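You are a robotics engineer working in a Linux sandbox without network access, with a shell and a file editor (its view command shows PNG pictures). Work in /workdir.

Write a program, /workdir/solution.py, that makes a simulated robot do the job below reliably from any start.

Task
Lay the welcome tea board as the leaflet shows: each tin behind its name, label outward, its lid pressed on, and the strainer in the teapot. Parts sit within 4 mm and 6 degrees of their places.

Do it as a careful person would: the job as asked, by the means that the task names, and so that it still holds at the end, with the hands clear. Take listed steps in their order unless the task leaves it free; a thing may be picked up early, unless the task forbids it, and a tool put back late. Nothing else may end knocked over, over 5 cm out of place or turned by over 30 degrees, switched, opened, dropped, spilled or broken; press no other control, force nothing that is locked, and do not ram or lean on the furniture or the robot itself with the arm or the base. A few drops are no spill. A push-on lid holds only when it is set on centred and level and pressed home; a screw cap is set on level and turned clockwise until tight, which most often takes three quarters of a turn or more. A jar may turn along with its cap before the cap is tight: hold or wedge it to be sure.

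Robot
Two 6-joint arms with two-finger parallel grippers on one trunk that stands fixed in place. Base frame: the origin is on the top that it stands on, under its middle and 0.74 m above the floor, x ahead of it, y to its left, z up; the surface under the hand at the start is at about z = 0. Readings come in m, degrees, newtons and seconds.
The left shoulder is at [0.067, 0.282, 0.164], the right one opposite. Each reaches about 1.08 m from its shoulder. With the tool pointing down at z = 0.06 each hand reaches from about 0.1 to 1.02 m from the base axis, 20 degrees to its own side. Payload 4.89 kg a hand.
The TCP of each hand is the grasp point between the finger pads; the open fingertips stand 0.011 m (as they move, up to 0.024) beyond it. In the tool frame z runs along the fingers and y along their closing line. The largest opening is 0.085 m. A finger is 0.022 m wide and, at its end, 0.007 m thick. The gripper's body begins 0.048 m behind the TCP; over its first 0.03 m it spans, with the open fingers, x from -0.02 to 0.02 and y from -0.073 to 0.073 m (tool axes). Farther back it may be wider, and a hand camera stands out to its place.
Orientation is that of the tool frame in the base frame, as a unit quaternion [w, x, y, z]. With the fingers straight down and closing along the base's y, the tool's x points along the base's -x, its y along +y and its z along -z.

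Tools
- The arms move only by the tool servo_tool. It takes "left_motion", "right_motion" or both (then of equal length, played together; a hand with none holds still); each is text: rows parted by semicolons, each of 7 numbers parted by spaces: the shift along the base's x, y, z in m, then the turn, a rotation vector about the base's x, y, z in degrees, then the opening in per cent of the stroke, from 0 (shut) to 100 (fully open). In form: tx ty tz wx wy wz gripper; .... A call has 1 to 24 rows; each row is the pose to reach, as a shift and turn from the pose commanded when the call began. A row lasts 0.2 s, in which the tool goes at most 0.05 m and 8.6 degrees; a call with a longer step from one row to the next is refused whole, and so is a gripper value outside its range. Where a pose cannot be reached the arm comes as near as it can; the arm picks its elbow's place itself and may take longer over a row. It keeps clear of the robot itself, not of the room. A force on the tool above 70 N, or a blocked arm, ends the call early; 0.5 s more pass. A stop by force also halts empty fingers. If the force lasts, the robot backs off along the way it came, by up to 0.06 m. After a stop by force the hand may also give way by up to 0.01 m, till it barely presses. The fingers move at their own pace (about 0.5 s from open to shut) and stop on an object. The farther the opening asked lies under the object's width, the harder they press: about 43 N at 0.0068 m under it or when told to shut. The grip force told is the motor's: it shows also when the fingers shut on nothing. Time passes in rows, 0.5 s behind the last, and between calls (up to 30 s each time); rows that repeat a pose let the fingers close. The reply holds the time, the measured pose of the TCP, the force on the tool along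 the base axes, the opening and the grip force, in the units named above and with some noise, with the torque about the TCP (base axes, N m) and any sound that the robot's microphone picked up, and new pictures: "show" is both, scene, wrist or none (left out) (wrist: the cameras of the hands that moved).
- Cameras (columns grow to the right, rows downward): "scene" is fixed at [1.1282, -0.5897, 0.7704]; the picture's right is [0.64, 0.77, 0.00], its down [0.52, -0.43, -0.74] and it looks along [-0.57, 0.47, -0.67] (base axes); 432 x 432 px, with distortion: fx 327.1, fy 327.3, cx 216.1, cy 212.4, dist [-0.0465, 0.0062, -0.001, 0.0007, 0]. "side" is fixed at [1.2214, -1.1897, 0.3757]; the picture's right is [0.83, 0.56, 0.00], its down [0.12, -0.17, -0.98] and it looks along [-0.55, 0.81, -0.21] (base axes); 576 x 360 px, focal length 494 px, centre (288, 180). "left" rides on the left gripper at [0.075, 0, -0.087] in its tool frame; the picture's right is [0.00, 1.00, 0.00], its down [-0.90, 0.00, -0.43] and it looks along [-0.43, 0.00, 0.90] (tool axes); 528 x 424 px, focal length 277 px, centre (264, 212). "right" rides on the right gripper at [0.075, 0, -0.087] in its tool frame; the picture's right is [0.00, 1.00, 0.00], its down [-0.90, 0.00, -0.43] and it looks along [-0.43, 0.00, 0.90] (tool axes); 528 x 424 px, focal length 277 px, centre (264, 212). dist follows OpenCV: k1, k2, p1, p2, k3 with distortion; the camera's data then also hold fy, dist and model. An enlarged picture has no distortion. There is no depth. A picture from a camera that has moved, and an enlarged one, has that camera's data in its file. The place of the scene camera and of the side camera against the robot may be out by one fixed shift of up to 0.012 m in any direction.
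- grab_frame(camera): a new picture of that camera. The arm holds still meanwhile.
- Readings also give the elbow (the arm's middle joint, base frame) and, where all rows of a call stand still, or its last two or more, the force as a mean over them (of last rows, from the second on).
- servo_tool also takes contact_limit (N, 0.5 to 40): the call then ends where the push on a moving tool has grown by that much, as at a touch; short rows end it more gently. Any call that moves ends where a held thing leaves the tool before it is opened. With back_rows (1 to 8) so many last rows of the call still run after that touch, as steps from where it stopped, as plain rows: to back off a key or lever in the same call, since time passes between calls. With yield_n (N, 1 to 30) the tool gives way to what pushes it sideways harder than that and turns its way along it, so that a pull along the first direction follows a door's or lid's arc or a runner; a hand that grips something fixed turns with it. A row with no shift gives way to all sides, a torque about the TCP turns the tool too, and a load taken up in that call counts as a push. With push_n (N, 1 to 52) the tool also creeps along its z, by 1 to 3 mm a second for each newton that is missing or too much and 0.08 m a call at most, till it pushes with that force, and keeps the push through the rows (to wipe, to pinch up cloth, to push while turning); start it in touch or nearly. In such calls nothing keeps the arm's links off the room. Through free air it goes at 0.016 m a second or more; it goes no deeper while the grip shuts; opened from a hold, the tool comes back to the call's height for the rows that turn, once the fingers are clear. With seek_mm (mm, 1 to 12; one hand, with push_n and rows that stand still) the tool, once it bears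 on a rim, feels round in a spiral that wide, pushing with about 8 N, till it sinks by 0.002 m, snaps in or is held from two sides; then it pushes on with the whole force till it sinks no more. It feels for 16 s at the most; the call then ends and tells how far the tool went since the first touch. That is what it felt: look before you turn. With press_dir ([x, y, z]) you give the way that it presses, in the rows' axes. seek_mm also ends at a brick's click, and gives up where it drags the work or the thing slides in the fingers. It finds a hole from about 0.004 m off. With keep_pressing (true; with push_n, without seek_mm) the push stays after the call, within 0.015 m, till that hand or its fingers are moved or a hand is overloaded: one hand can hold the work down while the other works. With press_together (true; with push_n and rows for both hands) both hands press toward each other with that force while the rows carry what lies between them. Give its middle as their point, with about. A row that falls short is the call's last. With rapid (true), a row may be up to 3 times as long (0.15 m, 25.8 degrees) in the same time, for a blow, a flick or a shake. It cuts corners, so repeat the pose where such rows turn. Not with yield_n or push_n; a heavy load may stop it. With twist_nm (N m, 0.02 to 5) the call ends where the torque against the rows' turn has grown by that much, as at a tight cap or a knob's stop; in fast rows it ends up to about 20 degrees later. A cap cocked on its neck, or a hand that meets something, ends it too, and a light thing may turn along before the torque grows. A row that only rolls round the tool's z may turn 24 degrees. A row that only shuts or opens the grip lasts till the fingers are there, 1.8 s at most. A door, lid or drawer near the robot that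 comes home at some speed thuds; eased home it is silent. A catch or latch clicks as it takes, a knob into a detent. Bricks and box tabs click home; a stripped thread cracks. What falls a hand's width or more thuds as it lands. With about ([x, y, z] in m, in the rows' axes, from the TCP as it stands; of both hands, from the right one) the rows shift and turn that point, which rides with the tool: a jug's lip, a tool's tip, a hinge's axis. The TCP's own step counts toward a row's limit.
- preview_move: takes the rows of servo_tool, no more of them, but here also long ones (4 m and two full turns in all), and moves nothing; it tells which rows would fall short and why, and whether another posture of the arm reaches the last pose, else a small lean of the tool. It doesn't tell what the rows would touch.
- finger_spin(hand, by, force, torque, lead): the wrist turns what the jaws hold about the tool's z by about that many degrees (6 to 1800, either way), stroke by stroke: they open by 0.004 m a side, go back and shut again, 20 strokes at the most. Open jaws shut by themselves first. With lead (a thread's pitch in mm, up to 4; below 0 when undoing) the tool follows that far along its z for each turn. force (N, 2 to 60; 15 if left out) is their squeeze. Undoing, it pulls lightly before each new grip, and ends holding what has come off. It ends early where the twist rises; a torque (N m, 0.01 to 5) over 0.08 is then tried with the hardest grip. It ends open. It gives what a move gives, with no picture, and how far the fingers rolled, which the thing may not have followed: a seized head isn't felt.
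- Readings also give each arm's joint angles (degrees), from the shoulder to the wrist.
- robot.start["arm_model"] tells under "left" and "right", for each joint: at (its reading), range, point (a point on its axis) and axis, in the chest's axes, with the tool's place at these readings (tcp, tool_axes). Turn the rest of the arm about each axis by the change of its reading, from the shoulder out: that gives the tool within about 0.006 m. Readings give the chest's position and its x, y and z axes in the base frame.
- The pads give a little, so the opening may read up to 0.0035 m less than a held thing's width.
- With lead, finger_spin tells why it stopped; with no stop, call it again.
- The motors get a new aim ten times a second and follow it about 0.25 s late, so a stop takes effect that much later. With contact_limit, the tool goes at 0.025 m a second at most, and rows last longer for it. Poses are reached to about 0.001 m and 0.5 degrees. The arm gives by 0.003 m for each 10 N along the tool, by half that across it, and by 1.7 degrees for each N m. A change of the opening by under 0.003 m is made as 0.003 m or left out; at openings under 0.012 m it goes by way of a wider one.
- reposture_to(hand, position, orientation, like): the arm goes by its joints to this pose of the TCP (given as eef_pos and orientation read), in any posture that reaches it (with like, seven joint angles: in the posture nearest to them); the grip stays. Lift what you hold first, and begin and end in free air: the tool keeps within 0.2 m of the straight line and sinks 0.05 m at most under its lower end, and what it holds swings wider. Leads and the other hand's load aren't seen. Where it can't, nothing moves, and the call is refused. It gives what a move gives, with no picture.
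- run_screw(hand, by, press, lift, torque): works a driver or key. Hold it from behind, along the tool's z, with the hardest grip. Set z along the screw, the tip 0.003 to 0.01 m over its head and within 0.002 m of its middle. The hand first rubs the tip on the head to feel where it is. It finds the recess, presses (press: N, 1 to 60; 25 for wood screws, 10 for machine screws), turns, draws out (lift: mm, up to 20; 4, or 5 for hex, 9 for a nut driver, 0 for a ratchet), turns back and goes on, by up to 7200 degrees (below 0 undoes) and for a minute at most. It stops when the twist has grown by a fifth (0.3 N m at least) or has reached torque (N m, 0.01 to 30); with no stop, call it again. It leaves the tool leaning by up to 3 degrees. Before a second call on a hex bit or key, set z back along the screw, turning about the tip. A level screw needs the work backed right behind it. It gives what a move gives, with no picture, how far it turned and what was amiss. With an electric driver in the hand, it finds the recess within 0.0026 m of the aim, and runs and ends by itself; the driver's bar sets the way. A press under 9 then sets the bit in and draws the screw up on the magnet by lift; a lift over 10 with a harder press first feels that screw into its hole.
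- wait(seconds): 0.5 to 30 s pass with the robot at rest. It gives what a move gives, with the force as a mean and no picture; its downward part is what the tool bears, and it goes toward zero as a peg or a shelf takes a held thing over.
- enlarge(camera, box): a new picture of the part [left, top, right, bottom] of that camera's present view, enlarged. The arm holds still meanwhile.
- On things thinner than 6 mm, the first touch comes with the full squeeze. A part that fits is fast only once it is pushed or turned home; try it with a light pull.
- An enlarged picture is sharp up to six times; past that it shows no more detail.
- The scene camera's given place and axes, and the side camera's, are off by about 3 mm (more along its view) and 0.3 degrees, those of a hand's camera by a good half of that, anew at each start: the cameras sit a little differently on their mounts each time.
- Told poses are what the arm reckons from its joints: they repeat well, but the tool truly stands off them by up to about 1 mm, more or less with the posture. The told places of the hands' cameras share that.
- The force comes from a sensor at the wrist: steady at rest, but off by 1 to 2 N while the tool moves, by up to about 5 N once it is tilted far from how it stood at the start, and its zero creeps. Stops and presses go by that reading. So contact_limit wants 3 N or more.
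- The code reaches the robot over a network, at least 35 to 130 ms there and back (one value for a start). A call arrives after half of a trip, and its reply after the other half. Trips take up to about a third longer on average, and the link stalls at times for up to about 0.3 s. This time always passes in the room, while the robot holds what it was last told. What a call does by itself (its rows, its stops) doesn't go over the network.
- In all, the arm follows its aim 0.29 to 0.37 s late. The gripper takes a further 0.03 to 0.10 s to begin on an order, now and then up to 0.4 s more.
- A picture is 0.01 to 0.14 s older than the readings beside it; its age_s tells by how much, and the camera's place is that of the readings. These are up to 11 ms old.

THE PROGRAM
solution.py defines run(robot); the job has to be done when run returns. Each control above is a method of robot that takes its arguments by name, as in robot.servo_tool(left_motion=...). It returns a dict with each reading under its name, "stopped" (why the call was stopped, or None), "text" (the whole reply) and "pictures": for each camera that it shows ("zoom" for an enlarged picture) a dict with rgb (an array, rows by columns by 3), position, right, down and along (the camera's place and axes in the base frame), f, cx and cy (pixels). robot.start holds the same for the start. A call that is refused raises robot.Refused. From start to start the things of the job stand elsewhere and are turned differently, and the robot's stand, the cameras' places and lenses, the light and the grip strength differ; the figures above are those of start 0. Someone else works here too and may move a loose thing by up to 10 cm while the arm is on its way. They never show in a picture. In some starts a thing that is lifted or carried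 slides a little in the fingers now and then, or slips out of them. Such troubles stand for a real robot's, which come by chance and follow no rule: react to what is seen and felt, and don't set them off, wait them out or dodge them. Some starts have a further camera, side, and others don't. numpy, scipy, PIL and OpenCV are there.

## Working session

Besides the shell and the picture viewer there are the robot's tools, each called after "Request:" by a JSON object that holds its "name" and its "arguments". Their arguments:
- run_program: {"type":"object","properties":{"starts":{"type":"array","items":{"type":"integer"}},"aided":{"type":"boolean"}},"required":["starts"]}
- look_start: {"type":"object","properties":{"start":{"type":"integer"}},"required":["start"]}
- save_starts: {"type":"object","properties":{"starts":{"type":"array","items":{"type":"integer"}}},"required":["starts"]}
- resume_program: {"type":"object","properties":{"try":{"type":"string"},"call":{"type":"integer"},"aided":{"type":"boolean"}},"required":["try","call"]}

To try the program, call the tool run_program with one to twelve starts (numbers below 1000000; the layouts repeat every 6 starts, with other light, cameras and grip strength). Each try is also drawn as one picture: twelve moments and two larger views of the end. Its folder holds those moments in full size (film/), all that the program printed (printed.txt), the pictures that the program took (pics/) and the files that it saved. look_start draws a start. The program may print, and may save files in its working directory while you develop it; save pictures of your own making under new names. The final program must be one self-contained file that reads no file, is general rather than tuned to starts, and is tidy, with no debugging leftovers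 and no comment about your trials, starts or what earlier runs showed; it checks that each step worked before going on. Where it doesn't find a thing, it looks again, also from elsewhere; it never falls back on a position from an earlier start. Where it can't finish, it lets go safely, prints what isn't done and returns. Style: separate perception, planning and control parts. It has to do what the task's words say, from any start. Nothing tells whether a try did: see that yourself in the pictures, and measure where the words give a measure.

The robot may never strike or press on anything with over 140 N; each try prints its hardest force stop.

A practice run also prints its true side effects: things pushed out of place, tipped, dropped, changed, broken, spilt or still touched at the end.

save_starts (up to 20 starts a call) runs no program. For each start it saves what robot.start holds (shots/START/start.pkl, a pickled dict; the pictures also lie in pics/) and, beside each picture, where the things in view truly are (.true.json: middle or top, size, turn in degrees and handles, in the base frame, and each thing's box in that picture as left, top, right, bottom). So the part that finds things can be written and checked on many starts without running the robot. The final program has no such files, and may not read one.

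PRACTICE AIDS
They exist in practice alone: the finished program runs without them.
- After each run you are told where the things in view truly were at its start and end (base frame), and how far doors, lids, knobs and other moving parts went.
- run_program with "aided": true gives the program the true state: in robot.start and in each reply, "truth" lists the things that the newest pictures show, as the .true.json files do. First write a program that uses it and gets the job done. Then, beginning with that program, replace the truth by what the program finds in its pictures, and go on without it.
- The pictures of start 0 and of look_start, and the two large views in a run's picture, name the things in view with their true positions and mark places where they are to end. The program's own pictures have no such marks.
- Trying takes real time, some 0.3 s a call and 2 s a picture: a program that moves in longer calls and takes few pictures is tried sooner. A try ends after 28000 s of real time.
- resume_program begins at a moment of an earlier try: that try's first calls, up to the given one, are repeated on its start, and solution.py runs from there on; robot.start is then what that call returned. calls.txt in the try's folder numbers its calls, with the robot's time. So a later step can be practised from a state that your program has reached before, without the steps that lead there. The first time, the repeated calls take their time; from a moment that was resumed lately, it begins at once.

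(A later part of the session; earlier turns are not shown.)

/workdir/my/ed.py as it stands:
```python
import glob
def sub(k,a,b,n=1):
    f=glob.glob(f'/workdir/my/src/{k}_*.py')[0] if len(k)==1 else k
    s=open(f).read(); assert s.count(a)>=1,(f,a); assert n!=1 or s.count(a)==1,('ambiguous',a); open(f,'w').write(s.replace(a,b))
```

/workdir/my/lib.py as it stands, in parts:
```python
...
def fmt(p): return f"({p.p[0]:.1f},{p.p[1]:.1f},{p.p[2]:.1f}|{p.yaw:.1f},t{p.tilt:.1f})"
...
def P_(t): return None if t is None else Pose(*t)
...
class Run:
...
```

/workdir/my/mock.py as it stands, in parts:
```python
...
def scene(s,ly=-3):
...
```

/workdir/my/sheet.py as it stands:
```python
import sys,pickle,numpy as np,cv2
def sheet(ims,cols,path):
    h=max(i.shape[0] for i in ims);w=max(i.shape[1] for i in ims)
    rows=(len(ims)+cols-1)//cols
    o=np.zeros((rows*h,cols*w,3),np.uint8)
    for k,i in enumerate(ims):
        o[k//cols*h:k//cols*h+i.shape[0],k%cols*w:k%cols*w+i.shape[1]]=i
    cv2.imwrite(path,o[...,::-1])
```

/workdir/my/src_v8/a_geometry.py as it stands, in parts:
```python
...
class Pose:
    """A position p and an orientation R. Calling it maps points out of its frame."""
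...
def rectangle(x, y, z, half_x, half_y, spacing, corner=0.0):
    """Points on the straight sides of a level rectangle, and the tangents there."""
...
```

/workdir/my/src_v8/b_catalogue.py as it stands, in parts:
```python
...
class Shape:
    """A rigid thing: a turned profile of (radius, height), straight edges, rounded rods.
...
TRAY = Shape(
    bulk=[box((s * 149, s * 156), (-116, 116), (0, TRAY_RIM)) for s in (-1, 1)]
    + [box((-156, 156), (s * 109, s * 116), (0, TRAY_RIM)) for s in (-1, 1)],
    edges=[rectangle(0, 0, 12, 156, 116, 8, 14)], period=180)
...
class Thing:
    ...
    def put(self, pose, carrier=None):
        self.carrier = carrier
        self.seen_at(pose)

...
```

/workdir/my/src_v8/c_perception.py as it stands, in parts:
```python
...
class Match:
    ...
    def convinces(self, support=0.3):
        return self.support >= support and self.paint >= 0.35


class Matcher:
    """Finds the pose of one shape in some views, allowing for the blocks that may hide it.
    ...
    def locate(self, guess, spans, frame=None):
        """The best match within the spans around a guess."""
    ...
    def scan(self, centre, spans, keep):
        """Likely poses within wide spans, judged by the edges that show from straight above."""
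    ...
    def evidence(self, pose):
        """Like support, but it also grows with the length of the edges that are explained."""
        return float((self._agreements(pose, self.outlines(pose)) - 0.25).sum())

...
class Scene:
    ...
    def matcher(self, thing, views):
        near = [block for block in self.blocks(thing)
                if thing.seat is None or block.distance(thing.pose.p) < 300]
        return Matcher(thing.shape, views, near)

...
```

View /workdir/my/z.png

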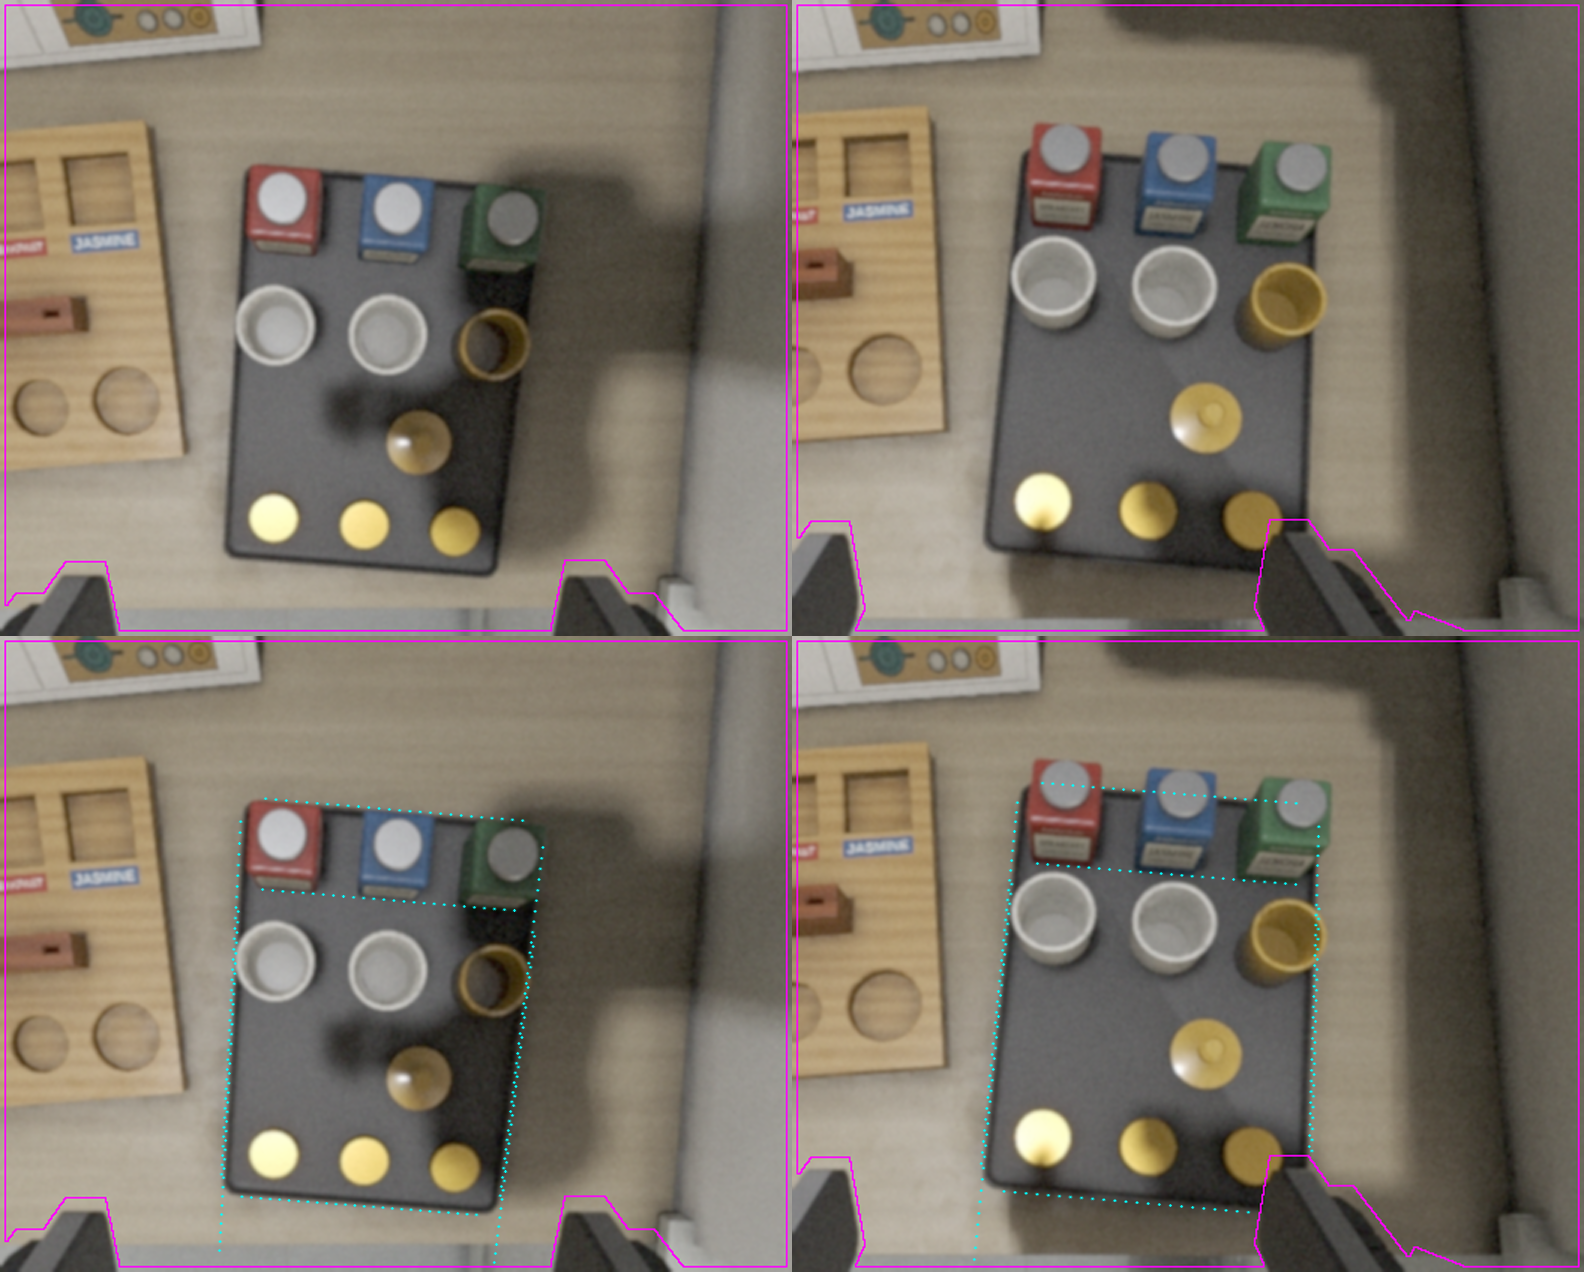

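```bash
cd /workdir/my; sed -n 286,310p src/c_perception.py; cat > u2.py <<'E'
from lib import *
import sys
for d in sorted(glob.glob('/workdir/runs/02[34]*')+glob.glob('/workdir/runs/031*')):
    try: r=Run(d)
    except Exception as e: print(d,e);continue
    for name in ('TRAY','BOARD','LEAFLET'):
        fs=[f for f in r.D['fits'] if f['shape']==name]
        groups=collections.OrderedDict()
        for f in fs: groups.setdefault(tuple(f['views']),[]).append(f)
        for k,g in groups.items():
            if len(g)<4: continue
            m=r.matcher(g[0])
            rows=[(f['support'],m.evidence(P_(f['pose'])),P_(f['pose'])) for f in g]
            bs=max(rows,key=lambda x:x[0]); be=max(rows,key=lambda x:x[1])
            others=[x for x in rows if math.dist(x[2].p,be[2].p)>15]
            o=max(others,key=lambda x:x[1]) if others else (0,0,None)
            os_=max([x[0] for x in others] or [0])
            if name=='TRAY' or math.dist(bs[2].p,be[2].p)>5: print(os.path.basename(d),name,k,fmt(be[2]),f'ev {be[1]:.0f} vs {o[1]:.0f}; sup {be[0]:.2f} vs {os_:.2f}', 'DIFF' if math.dist(bs[2].p,be[2].p)>5 else '')
E
python3 u2.py
```

```text
                                   jacobian.T @ (weight * misfit) - prior * so_far)
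        return step

    def refine(self, guess, frame, delta, spreads, outlines):
        """Least squares on the nearest edges, starting from an offset to the guess."""
        for reach in (3.5, 2.5, 2.0, 1.5):
            jacobian, misfit, strength = self._edge_misfits(guess.nudged(frame, delta), frame,
                                                            outlines, reach)
            step = self._robust_step(jacobian[:, :6], misfit, strength, reach, delta, spreads)
            delta = delta + step
        pose = guess.nudged(frame, delta)
        return Match(pose, self.support(pose, outlines), self.paint(pose))

    def support(self, pose, outlines):
        """The share of the expected edges that the views show, weighted by their strength."""
        return float(self._agreements(pose, outlines).mean())

    def evidence(self, pose):
        """Like support, but it also grows with the length of the edges that are explained."""
        return float((self._agreements(pose, self.outlines(pose)) - 0.25).sum())

    def _agreements(self, pose, outlines):
        agreements = [np.zeros(5)]
        for view, (points, tangents) in zip(self.views, outlines):
            normal = view.normals(pose(points), tangents @ pose.R.T)
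023_start39 TRAY (19, 21) (527.8,279.5,-0.0|1.7,t0.0) ev 74 vs 50; sup 0.55 vs 0.52 
023_start39 TRAY (31, 33) (495.2,-448.2,0.0|2.1,t0.0) ev 45 vs 13; sup 0.44 vs 0.30 
023_start40 TRAY (19, 21) (498.1,308.2,-0.0|9.6,t0.0) ev 70 vs 29; sup 0.53 vs 0.38 
023_start40 TRAY (31, 33) (520.3,-422.9,-0.0|-0.2,t0.0) ev 66 vs 39; sup 0.52 vs 0.41 
023_start41 TRAY (20, 22) (519.3,289.8,-0.0|-0.1,t0.0) ev 55 vs 40; sup 0.47 vs 0.46 
023_start41 TRAY (32, 34) (529.6,-437.8,-0.0|-3.5,t0.0) ev 77 vs 30; sup 0.57 vs 0.41 
023_start42 TRAY (20, 22) (488.6,311.9,-0.0|-0.9,t0.0) ev 72 vs 37; sup 0.54 vs 0.40 
023_start42 TRAY (32, 34) (497.2,-438.7,-0.0|-6.0,t0.0) ev 86 vs 43; sup 0.60 vs 0.42 
023_start43 TRAY (20, 22) (497.8,300.6,-0.0|-6.8,t0.0) ev 64 vs 25; sup 0.51 vs 0.36 
023_start43 TRAY (32, 34) (495.8,-453.5,-0.0|-8.0,t0.0) ev 55 vs 14; sup 0.47 vs 0.31 
023_start44 TRAY (20, 22) (515.1,292.5,-0.0|-4.6,t0.0) ev 62 vs 39; sup 0.50 vs 0.46 
023_start44 TRAY (32, 34) (514.8,-445.2,-0.0|3.0,t0.0) ev 69 vs 27; sup 0.53 vs 0.36 
023_start45 TRAY (19, 21) (528.9,278.6,-0.0|1.3,t0.0) ev 58 vs 41; sup 0.48 vs 0.47 
023_start45 TRAY (31, 33) (493.3,-448.4,-0.0|2.2,t0.0) ev 54 vs 19; sup 0.47 vs 0.33 
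023_start46 TRAY (19, 21) (499.3,307.8,-0.0|9.6,t0.0) ev 72 vs 35; sup 0.54 vs 0.41 
023_start46 TRAY (31, 33) (521.8,-420.5,-0.0|-0.3,t0.0) ev 80 vs 44; sup 0.57 vs 0.43 
023_start47 TRAY (20, 22) (519.8,291.0,-0.0|0.3,t0.0) ev 65 vs 42; sup 0.51 vs 0.47 
023_start47 TRAY (32, 34) (529.0,-437.4,-0.0|-3.5,t0.0) ev 66 vs 26; sup 0.53 vs 0.39 
023_start48 TRAY (20, 22) (489.4,311.9,-0.0|-1.0,t0.0) ev 64 vs 24; sup 0.51 vs 0.34 
023_start48 TRAY (32, 34) (494.9,-437.6,-0.0|-6.2,t0.0) ev 50 vs 6; sup 0.45 vs 0.27 
023_start49 TRAY (20, 22) (499.5,299.3,-0.0|-7.0,t0.0) ev 80 vs 39; sup 0.57 vs 0.41 
023_start49 TRAY (32, 34) (493.2,-451.7,-0.0|-8.2,t0.0) ev 74 vs 21; sup 0.54 vs 0.34 
023_start50 TRAY (20, 22) (518.9,292.1,-0.0|-5.0,t0.0) ev 61 vs 40; sup 0.50 vs 0.46 
023_start50 TRAY (32, 34) (517.5,-445.5,-0.0|3.3,t0.0) ev 47 vs 10; sup 0.45 vs 0.29 
024_start51 TRAY (19, 21) (526.8,280.0,-0.0|1.8,t0.0) ev 77 vs 42; sup 0.56 vs 0.47 
024_start51 TRAY (31, 33) (495.2,-449.3,-0.0|2.4,t0.0) ev 49 vs 15; sup 0.45 vs 0.31 
024_start52 TRAY (19, 21) (498.3,306.9,0.0|9.7,t0.0) ev 59 vs 24; sup 0.49 vs 0.36 
024_start52 TRAY (31, 33) (522.7,-420.8,-0.0|-0.1,t0.0) ev 55 vs 41; sup 0.47 vs 0.42 
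024_start53 TRAY (20, 22) (521.1,290.2,-0.0|0.1,t0.0) ev 59 vs 40; sup 0.49 vs 0.46 
024_start53 TRAY (32, 34) (531.5,-436.0,-0.0|-3.6,t0.0) ev 76 vs 36; sup 0.56 vs 0.42 
024_start54 TRAY (20, 22) (487.2,313.0,0.0|-0.7,t0.0) ev 65 vs 24; sup 0.51 vs 0.35 
024_start54 TRAY (32, 34) (495.4,-438.1,-0.0|-6.0,t0.0) ev 79 vs 32; sup 0.57 vs 0.38 
024_start55 TRAY (20, 22) (499.6,299.2,-0.0|-6.9,t0.0) ev 66 vs 27; sup 0.52 vs 0.37 
024_start55 TRAY (32, 34) (495.7,-452.6,-0.0|-8.2,t0.0) ev 50 vs 11; sup 0.45 vs 0.30 
024_start56 TRAY (20, 22) (515.5,293.0,-0.0|-4.8,t0.0) ev 56 vs 41; sup 0.48 vs 0.47 
024_start56 TRAY (32, 34) (514.4,-445.7,-0.0|2.9,t0.0) ev 62 vs 24; sup 0.51 vs 0.35 
024_start57 TRAY (19, 21) (530.0,279.4,-0.0|1.8,t0.0) ev 44 vs 33; sup 0.43 vs 0.43 
024_start57 TRAY (31, 33) (494.8,-448.0,-0.0|2.1,t0.0) ev 51 vs 22; sup 0.46 vs 0.34 
024_start58 TRAY (19, 21) (499.0,308.1,-0.0|9.7,t0.0) ev 70 vs 28; sup 0.53 vs 0.37 
024_start58 TRAY (31, 33) (519.7,-420.6,-0.0|-0.2,t0.0) ev 59 vs 36; sup 0.49 vs 0.40 
024_start59 TRAY (20, 22) (521.8,289.4,-0.0|0.2,t0.0) ev 57 vs 39; sup 0.48 vs 0.42 
024_start59 TRAY (32, 34) (529.1,-437.1,-0.0|-3.6,t0.0) ev 59 vs 23; sup 0.49 vs 0.36 
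024_start60 TRAY (20, 22) (489.3,312.4,0.0|-1.0,t0.0) ev 63 vs 27; sup 0.50 vs 0.36 
024_start60 TRAY (32, 34) (494.5,-437.1,-0.0|-6.2,t0.0) ev 55 vs 26; sup 0.47 vs 0.35 
024_start61 TRAY (20, 22) (498.4,300.2,-0.0|-7.1,t0.0) ev 65 vs 25; sup 0.51 vs 0.35 
024_start61 TRAY (32, 34) (493.8,-453.1,-0.0|-8.1,t0.0) ev 78 vs 28; sup 0.56 vs 0.36 
024_start62 TRAY (20, 22) (516.4,292.8,-0.0|-4.8,t0.0) ev 56 vs 39; sup 0.47 vs 0.46 
024_start62 TRAY (32, 34) (518.1,-447.4,-0.0|3.1,t0.0) ev 65 vs 25; sup 0.52 vs 0.35 
031_start63 TRAY (19, 21) (530.2,279.6,-0.0|1.8,t0.0) ev 57 vs 33; sup 0.48 vs 0.43 
031_start63 TRAY (31, 33) (493.0,-448.6,-0.0|2.0,t0.0) ev 66 vs 18; sup 0.52 vs 0.33 
031_start64 TRAY (19, 21) (498.7,308.8,-0.0|9.7,t0.0) ev 69 vs 31; sup 0.53 vs 0.39 
031_start64 TRAY (31, 33) (525.2,-421.6,-0.0|-0.2,t0.0) ev 54 vs 32; sup 0.47 vs 0.38 
031_start65 TRAY (20, 22) (519.5,290.6,-0.0|0.1,t0.0) ev 56 vs 40; sup 0.48 vs 0.46 
031_start65 TRAY (32, 34) (527.6,-437.4,-0.0|-3.7,t0.0) ev 36 vs 9; sup 0.40 vs 0.30 
031_start66 TRAY (20, 22) (489.3,311.5,0.0|-0.9,t0.0) ev 65 vs 26; sup 0.51 vs 0.36 
031_start66 TRAY (32, 34) (496.9,-437.5,-0.0|-5.8,t0.0) ev 63 vs 30; sup 0.51 vs 0.37 
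031_start67 TRAY (20, 22) (498.6,299.1,-0.0|-7.0,t0.0) ev 72 vs 29; sup 0.54 vs 0.37 
031_start67 TRAY (32, 34) (492.9,-452.2,-0.0|-8.1,t0.0) ev 56 vs 11; sup 0.47 vs 0.29 
031_start68 TRAY (20, 22) (517.4,292.9,-0.0|-4.9,t0.0) ev 64 vs 42; sup 0.51 vs 0.47 
031_start68 TRAY (32, 34) (517.2,-447.7,-0.0|3.1,t0.0) ev 81 vs 41; sup 0.58 vs 0.42 
031_start68 BOARD (13,) (470.6,-68.7,-0.0|4.2,t0.0) ev 323 vs 40; sup 0.67 vs 0.30 DIFF
031_start69 TRAY (19, 21) (529.0,280.2,-0.0|2.0,t0.0) ev 62 vs 44; sup 0.50 vs 0.49 
031_start69 TRAY (31, 33) (494.9,-450.0,-0.0|2.1,t0.0) ev 51 vs 22; sup 0.46 vs 0.34 
031_start70 TRAY (19, 21) (499.9,306.9,0.0|9.5,t0.0) ev 57 vs 17; sup 0.48 vs 0.32 
031_start70 TRAY (31, 33) (523.6,-421.4,-0.0|-0.3,t0.0) ev 45 vs 36; sup 0.43 vs 0.40 
031_start71 TRAY (20, 22) (520.5,290.4,-0.0|0.1,t0.0) ev 59 vs 43; sup 0.49 vs 0.47 
031_start71 TRAY (32, 34) (527.8,-437.5,-0.0|-3.6,t0.0) ev 58 vs 17; sup 0.49 vs 0.34 
031_start72 TRAY (20, 22) (488.2,312.2,-0.0|-0.8,t0.0) ev 68 vs 32; sup 0.52 vs 0.38 
031_start72 TRAY (32, 34) (499.3,-439.1,-0.0|-6.0,t0.0) ev 58 vs 29; sup 0.49 vs 0.36 
031_start73 TRAY (20, 22) (498.1,299.7,-0.0|-6.9,t0.0) ev 79 vs 33; sup 0.57 vs 0.40 
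031_start73 TRAY (32, 34) (494.8,-454.1,-0.0|-8.3,t0.0) ev 74 vs 30; sup 0.55 vs 0.37 
031_start74 TRAY (20, 22) (516.9,291.8,-0.0|-5.7,t0.0) ev 41 vs 33; sup 0.42 vs 0.43 DIFF
031_start74 TRAY (32, 34) (514.6,-445.1,-0.0|3.0,t0.0) ev 64 vs 28; sup 0.51 vs 0.37 
```

```bash
cd /workdir/my; cat > u3.py <<'E'
from lib import *
import sys
def mk(a,b,z): return Shape(bulk=TRAY.bulk,edges=[rectangle(0,0,z,a,b,8,14)],period=180)
cands=[(156,116,12),(155,115,12),(154,114,12),(153,113,12),(152,112,12),(153,113,6),(155,115,6),(154,114,0),(150,110,12)]
S=[mk(*c) for c in cands]
tot=[]
for d in sorted(glob.glob('/workdir/runs/031*')):
    r=Run(d)
    fs=[f for f in r.D['fits'] if f['shape']=='TRAY']
    groups=collections.OrderedDict()
    for f in fs: groups.setdefault(tuple(f['views']),[]).append(f)
    for k,g in groups.items():
        m=r.matcher(g[0])
        be=max(g,key=lambda f:m.evidence(P_(f['pose'])))
        row=[Matcher(s,m.views,m.blocks).locate(P_(be['pose']),(6,6,0,0,0,2)).support for s in S]
        tot.append(row);print(os.path.basename(d),np.array(row))
print(cands);print(np.mean(tot,0))
E
python3 u3.py; grep -n "def rectangle" -A16 src/a_geometry.py; python3 - <<'E'
import json,glob
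f=sorted(glob.glob('/workdir/shots/*/pics/*scene.true.json'))[0]
for t in json.load(open(f)): print(t) if isinstance(t,dict) and 'tray' in str(t).lower() else None
E
```

```text
031_start63 [0.48 0.68 0.55 0.42 0.58 0.52 0.43 0.43 0.38]
031_start63 [0.52 0.68 0.5  0.48 0.58 0.54 0.42 0.42 0.42]
031_start64 [0.53 0.67 0.51 0.44 0.56 0.52 0.45 0.45 0.37]
031_start64 [0.47 0.68 0.57 0.47 0.63 0.58 0.47 0.48 0.45]
031_start65 [0.48 0.66 0.59 0.45 0.6  0.58 0.44 0.47 0.42]
031_start65 [0.4  0.63 0.62 0.44 0.57 0.57 0.48 0.41 0.42]
031_start66 [0.51 0.61 0.59 0.44 0.54 0.51 0.48 0.42 0.41]
031_start66 [0.5  0.68 0.46 0.45 0.58 0.58 0.45 0.41 0.41]
031_start67 [0.54 0.63 0.52 0.47 0.58 0.51 0.48 0.47 0.39]
031_start67 [0.47 0.65 0.57 0.48 0.59 0.57 0.48 0.52 0.45]
031_start68 [0.51 0.67 0.51 0.46 0.63 0.6  0.47 0.48 0.39]
031_start68 [0.58 0.68 0.56 0.55 0.61 0.53 0.51 0.46 0.4 ]
031_start69 [0.5  0.67 0.5  0.44 0.58 0.5  0.43 0.44 0.38]
031_start69 [0.46 0.67 0.55 0.43 0.59 0.51 0.42 0.39 0.4 ]
031_start70 [0.48 0.66 0.6  0.43 0.56 0.57 0.48 0.47 0.39]
031_start70 [0.47 0.65 0.55 0.46 0.6  0.65 0.43 0.53 0.45]
031_start71 [0.46 0.66 0.58 0.43 0.6  0.54 0.43 0.46 0.42]
031_start71 [0.49 0.65 0.53 0.43 0.58 0.55 0.46 0.42 0.42]
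031_start72 [0.52 0.64 0.54 0.44 0.55 0.49 0.46 0.43 0.39]
031_start72 [0.48 0.67 0.53 0.45 0.59 0.6  0.46 0.43 0.43]
031_start73 [0.57 0.63 0.49 0.48 0.59 0.52 0.49 0.48 0.39]
031_start73 [0.55 0.7  0.5  0.55 0.62 0.63 0.46 0.53 0.46]
031_start74 [0.42 0.62 0.57 0.41 0.56 0.53 0.48 0.45 0.36]
031_start74 [0.51 0.64 0.51 0.46 0.55 0.47 0.43 0.39 0.36]
[(156, 116, 12), (155, 115, 12), (154, 114, 12), (153, 113, 12), (152, 112, 12), (153, 113, 6), (155, 115, 6), (154, 114, 0), (150, 110, 12)]
[0.5  0.66 0.54 0.46 0.58 0.55 0.46 0.45 0.41]
148:def rectangle(x, y, z, half_x, half_y, spacing, corner=0.0):
149-    """Points on the straight sides of a level rectangle, and the tangents there."""
150-    dx, dy = half_x - corner, half_y - corner
151-    sides = []
152-    for s in (-1, 1):
153-        sides.append(line((x + s * half_x, y - dy, z), (x + s * half_x, y + dy, z),
154-                          math.ceil(2 * dy / spacing)))
155-        sides.append(line((x - dx, y + s * half_y, z), (x + dx, y + s * half_y, z),
156-                          math.ceil(2 * dx / spacing)))
157-    return joined(sides)
158-
159-
160-def square_around(centre, half_x, half_y, heights=(0,)):
161-    return centre + np.array([(i * half_x, j * half_y, z)
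162-                              for i in (-1, 1) for j in (-1, 1) for z in heights])
163-
164-
```

```bash
cd /workdir/my; sed -i 's/^cands=.*/cands=[(155,115,12),(155,115,13),(155,115,14),(154.6,114.6,12),(154.6,114.6,14),(155.3,115.3,12),(155,115,11)]/' u3.py; python3 u3.py | tail -2
python3 - <<'E'
import sys; sys.path.insert(0,'/workdir/my')
from ed import sub
sub('b',"edges=[rectangle(0, 0, 12, 156, 116, 8, 14)]","edges=[rectangle(0, 0, 12, 155, 115, 8, 14)]")
sub('c',"""                   key=lambda match: match.support)
        if best.convinces(support):
            thing.put(best.pose)""","""                   key=lambda match: matcher.evidence(match.pose))
        if best.convinces(support):
            thing.put(best.pose)""")
E
cat > u4.py <<'E'
from lib import *
import multiprocessing as mp
def job(d):
    r=Run(d);out=[]
    fs=[f for f in r.D['fits'] if f['shape']=='TRAY']
    groups=collections.OrderedDict()
    for f in fs: groups.setdefault(tuple(f['views']),[]).append(f)
    b=[P_(f['pose']) for f in r.D['fits'] if f['shape']=='BOARD' and f['support']>.5][0]
    for k,g in groups.items():
        m=r.matcher(g[0]); s=1 if P_(g[0]['pose']).p[1]>0 else -1
        ms=[m.locate(x,(6,6,0,0,0,2)) for x in m.scan(Pose((490,b.p[1]+s*370,0)),(100,100,0,0,0,30),4)]
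        rows=sorted([(m.evidence(x.pose),x.support,x.pose) for x in ms],key=lambda x:-x[0])
        o=[x for x in rows if math.dist(x[2].p,rows[0][2].p)>15] or [(0,0,0)]
        out.append(f"{os.path.basename(d)} {fmt(rows[0][2])} ev {rows[0][0]:.0f}/{o[0][0]:.0f} sup {rows[0][1]:.2f}/{o[0][1]:.2f}")
    return ' | '.join(out)
with mp.Pool(4) as p:
    for x in p.map(job,sorted(glob.glob('/workdir/runs/02[34]*')+glob.glob('/workdir/runs/031*'))): print(x)
E
python3 u4.py
```

```text
[(155, 115, 12), (155, 115, 13), (155, 115, 14), (154.6, 114.6, 12), (154.6, 114.6, 14), (155.3, 115.3, 12), (155, 115, 11)]
[0.66 0.63 0.58 0.64 0.64 0.63 0.65]
023_start39 (527.8,278.7,0.0|1.7,t0.0) ev 100/58 sup 0.65/0.56 | 023_start39 (496.5,-447.0,-0.0|2.1,t0.0) ev 92/39 sup 0.63/0.40
023_start40 (499.0,307.3,0.0|9.6,t0.0) ev 108/52 sup 0.68/0.48 | 023_start40 (521.1,-422.2,0.0|-0.1,t0.0) ev 111/66 sup 0.70/0.52
023_start41 (520.5,288.8,-0.0|-0.1,t0.0) ev 107/65 sup 0.68/0.59 | 023_start41 (529.0,-437.9,0.0|-3.8,t0.0) ev 99/38 sup 0.66/0.41
023_start42 (489.5,311.0,0.0|-0.9,t0.0) ev 94/57 sup 0.63/0.49 | 023_start42 (497.3,-438.9,0.0|-6.0,t0.0) ev 103/50 sup 0.66/0.45
023_start43 (498.5,299.4,-0.0|-6.8,t0.0) ev 100/52 sup 0.65/0.46 | 023_start43 (495.0,-452.4,-0.0|-8.0,t0.0) ev 105/42 sup 0.67/0.42
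023_start44 (515.9,291.6,0.0|-4.6,t0.0) ev 101/60 sup 0.66/0.57 | 023_start44 (515.6,-445.4,0.0|2.8,t0.0) ev 101/44 sup 0.67/0.44
023_start45 (528.9,278.4,-0.0|1.8,t0.0) ev 104/68 sup 0.67/0.61 | 023_start45 (494.4,-447.5,-0.0|2.2,t0.0) ev 96/40 sup 0.64/0.41
023_start46 (499.9,307.0,0.0|9.6,t0.0) ev 106/53 sup 0.68/0.48 | 023_start46 (522.5,-419.9,0.0|-0.3,t0.0) ev 110/72 sup 0.69/0.54
023_start47 (518.9,290.1,0.0|0.3,t0.0) ev 105/63 sup 0.67/0.58 | 023_start47 (528.1,-437.4,0.0|-3.7,t0.0) ev 103/40 sup 0.68/0.42
023_start48 (490.4,310.8,-0.0|-1.0,t0.0) ev 93/56 sup 0.62/0.48 | 023_start48 (496.3,-436.9,-0.0|-6.2,t0.0) ev 94/32 sup 0.63/0.38
023_start49 (500.3,298.3,0.0|-7.0,t0.0) ev 99/55 sup 0.65/0.50 | 023_start49 (494.1,-450.9,0.0|-8.2,t0.0) ev 112/44 sup 0.69/0.42
023_start50 (518.1,291.2,0.0|-5.0,t0.0) ev 107/63 sup 0.68/0.58 | 023_start50 (516.5,-446.1,-0.0|3.1,t0.0) ev 85/26 sup 0.60/0.36
024_start51 (526.5,279.1,0.0|1.8,t0.0) ev 103/63 sup 0.66/0.59 | 024_start51 (496.4,-448.2,-0.0|2.4,t0.0) ev 94/40 sup 0.64/0.42
024_start52 (499.5,306.0,-0.0|9.7,t0.0) ev 105/53 sup 0.68/0.48 | 024_start52 (523.9,-419.9,-0.0|-0.1,t0.0) ev 106/70 sup 0.68/0.54
024_start53 (520.3,289.3,0.0|0.2,t0.0) ev 101/66 sup 0.66/0.60 | 024_start53 (530.7,-436.4,0.0|-3.8,t0.0) ev 108/51 sup 0.69/0.46
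024_start54 (488.4,312.0,0.0|-0.8,t0.0) ev 93/51 sup 0.62/0.46 | 024_start54 (495.9,-438.6,0.0|-6.1,t0.0) ev 107/46 sup 0.68/0.43
024_start55 (500.3,298.1,-0.0|-6.9,t0.0) ev 100/52 sup 0.65/0.48 | 024_start55 (494.8,-451.3,-0.0|-8.2,t0.0) ev 103/40 sup 0.66/0.42
024_start56 (516.3,292.0,0.0|-4.8,t0.0) ev 104/63 sup 0.67/0.58 | 024_start56 (515.3,-445.2,0.0|2.8,t0.0) ev 93/37 sup 0.63/0.40
024_start57 (528.8,278.2,-0.0|1.8,t0.0) ev 92/57 sup 0.62/0.56 | 024_start57 (496.0,-446.8,-0.0|2.2,t0.0) ev 97/45 sup 0.65/0.43
024_start58 (499.8,307.3,0.0|9.8,t0.0) ev 110/51 sup 0.70/0.46 | 024_start58 (520.8,-419.7,-0.0|-0.2,t0.0) ev 106/59 sup 0.68/0.49
024_start59 (520.9,288.5,0.0|0.2,t0.0) ev 94/66 sup 0.63/0.52 | 024_start59 (530.1,-437.0,0.0|-3.7,t0.0) ev 96/39 sup 0.65/0.44
024_start60 (490.8,311.3,-0.0|-1.1,t0.0) ev 91/51 sup 0.61/0.46 | 024_start60 (495.7,-436.3,-0.0|-6.2,t0.0) ev 99/48 sup 0.65/0.44
024_start61 (499.3,299.0,-0.0|-7.1,t0.0) ev 97/48 sup 0.64/0.45 | 024_start61 (493.6,-452.3,0.0|-8.1,t0.0) ev 115/50 sup 0.70/0.45
024_start62 (517.2,291.7,0.0|-4.8,t0.0) ev 104/63 sup 0.67/0.59 | 024_start62 (517.4,-446.9,0.0|2.8,t0.0) ev 87/29 sup 0.61/0.37
031_start63 (529.4,278.6,0.0|1.8,t0.0) ev 104/61 sup 0.67/0.50 | 031_start63 (493.8,-447.9,0.0|2.0,t0.0) ev 107/45 sup 0.68/0.43
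031_start64 (499.7,308.0,0.0|9.7,t0.0) ev 104/51 sup 0.67/0.48 | 031_start64 (524.3,-420.6,-0.0|-0.2,t0.0) ev 105/62 sup 0.68/0.50
031_start65 (520.7,289.7,-0.0|0.1,t0.0) ev 102/65 sup 0.66/0.59 | 031_start65 (529.2,-435.4,-0.0|-3.7,t0.0) ev 91/36 sup 0.63/0.44
031_start66 (490.5,310.3,-0.0|-0.9,t0.0) ev 89/53 sup 0.61/0.47 | 031_start66 (497.8,-437.2,0.0|-5.8,t0.0) ev 106/50 sup 0.68/0.45
031_start67 (499.4,298.2,0.0|-7.0,t0.0) ev 96/51 sup 0.63/0.46 | 031_start67 (494.1,-451.2,-0.0|-8.1,t0.0) ev 102/40 sup 0.65/0.41
031_start68 (516.6,292.2,0.0|-4.9,t0.0) ev 103/63 sup 0.67/0.50 | 031_start68 (516.4,-447.8,0.0|2.8,t0.0) ev 105/49 sup 0.69/0.46
031_start69 (528.3,279.3,0.0|1.9,t0.0) ev 104/64 sup 0.67/0.59 | 031_start69 (495.8,-448.9,-0.0|2.1,t0.0) ev 103/45 sup 0.67/0.44
031_start70 (501.4,306.0,-0.0|9.5,t0.0) ev 101/47 sup 0.66/0.45 | 031_start70 (522.5,-420.5,-0.0|-0.3,t0.0) ev 101/66 sup 0.65/0.52
031_start71 (520.4,289.5,0.0|0.0,t0.0) ev 101/59 sup 0.66/0.49 | 031_start71 (526.8,-436.8,0.0|-3.6,t0.0) ev 96/36 sup 0.65/0.40
031_start72 (489.1,311.1,-0.0|-0.8,t0.0) ev 97/58 sup 0.64/0.49 | 031_start72 (498.3,-438.4,-0.0|-5.9,t0.0) ev 104/50 sup 0.67/0.45
031_start73 (498.9,298.7,0.0|-6.8,t0.0) ev 96/52 sup 0.63/0.46 | 031_start73 (495.6,-453.4,0.0|-8.3,t0.0) ev 112/45 sup 0.70/0.45
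031_start74 (516.8,292.4,-0.0|-4.8,t0.0) ev 93/58 sup 0.63/0.56 | 031_start74 (515.6,-445.5,0.0|2.8,t0.0) ev 96/45 sup 0.64/0.44
```

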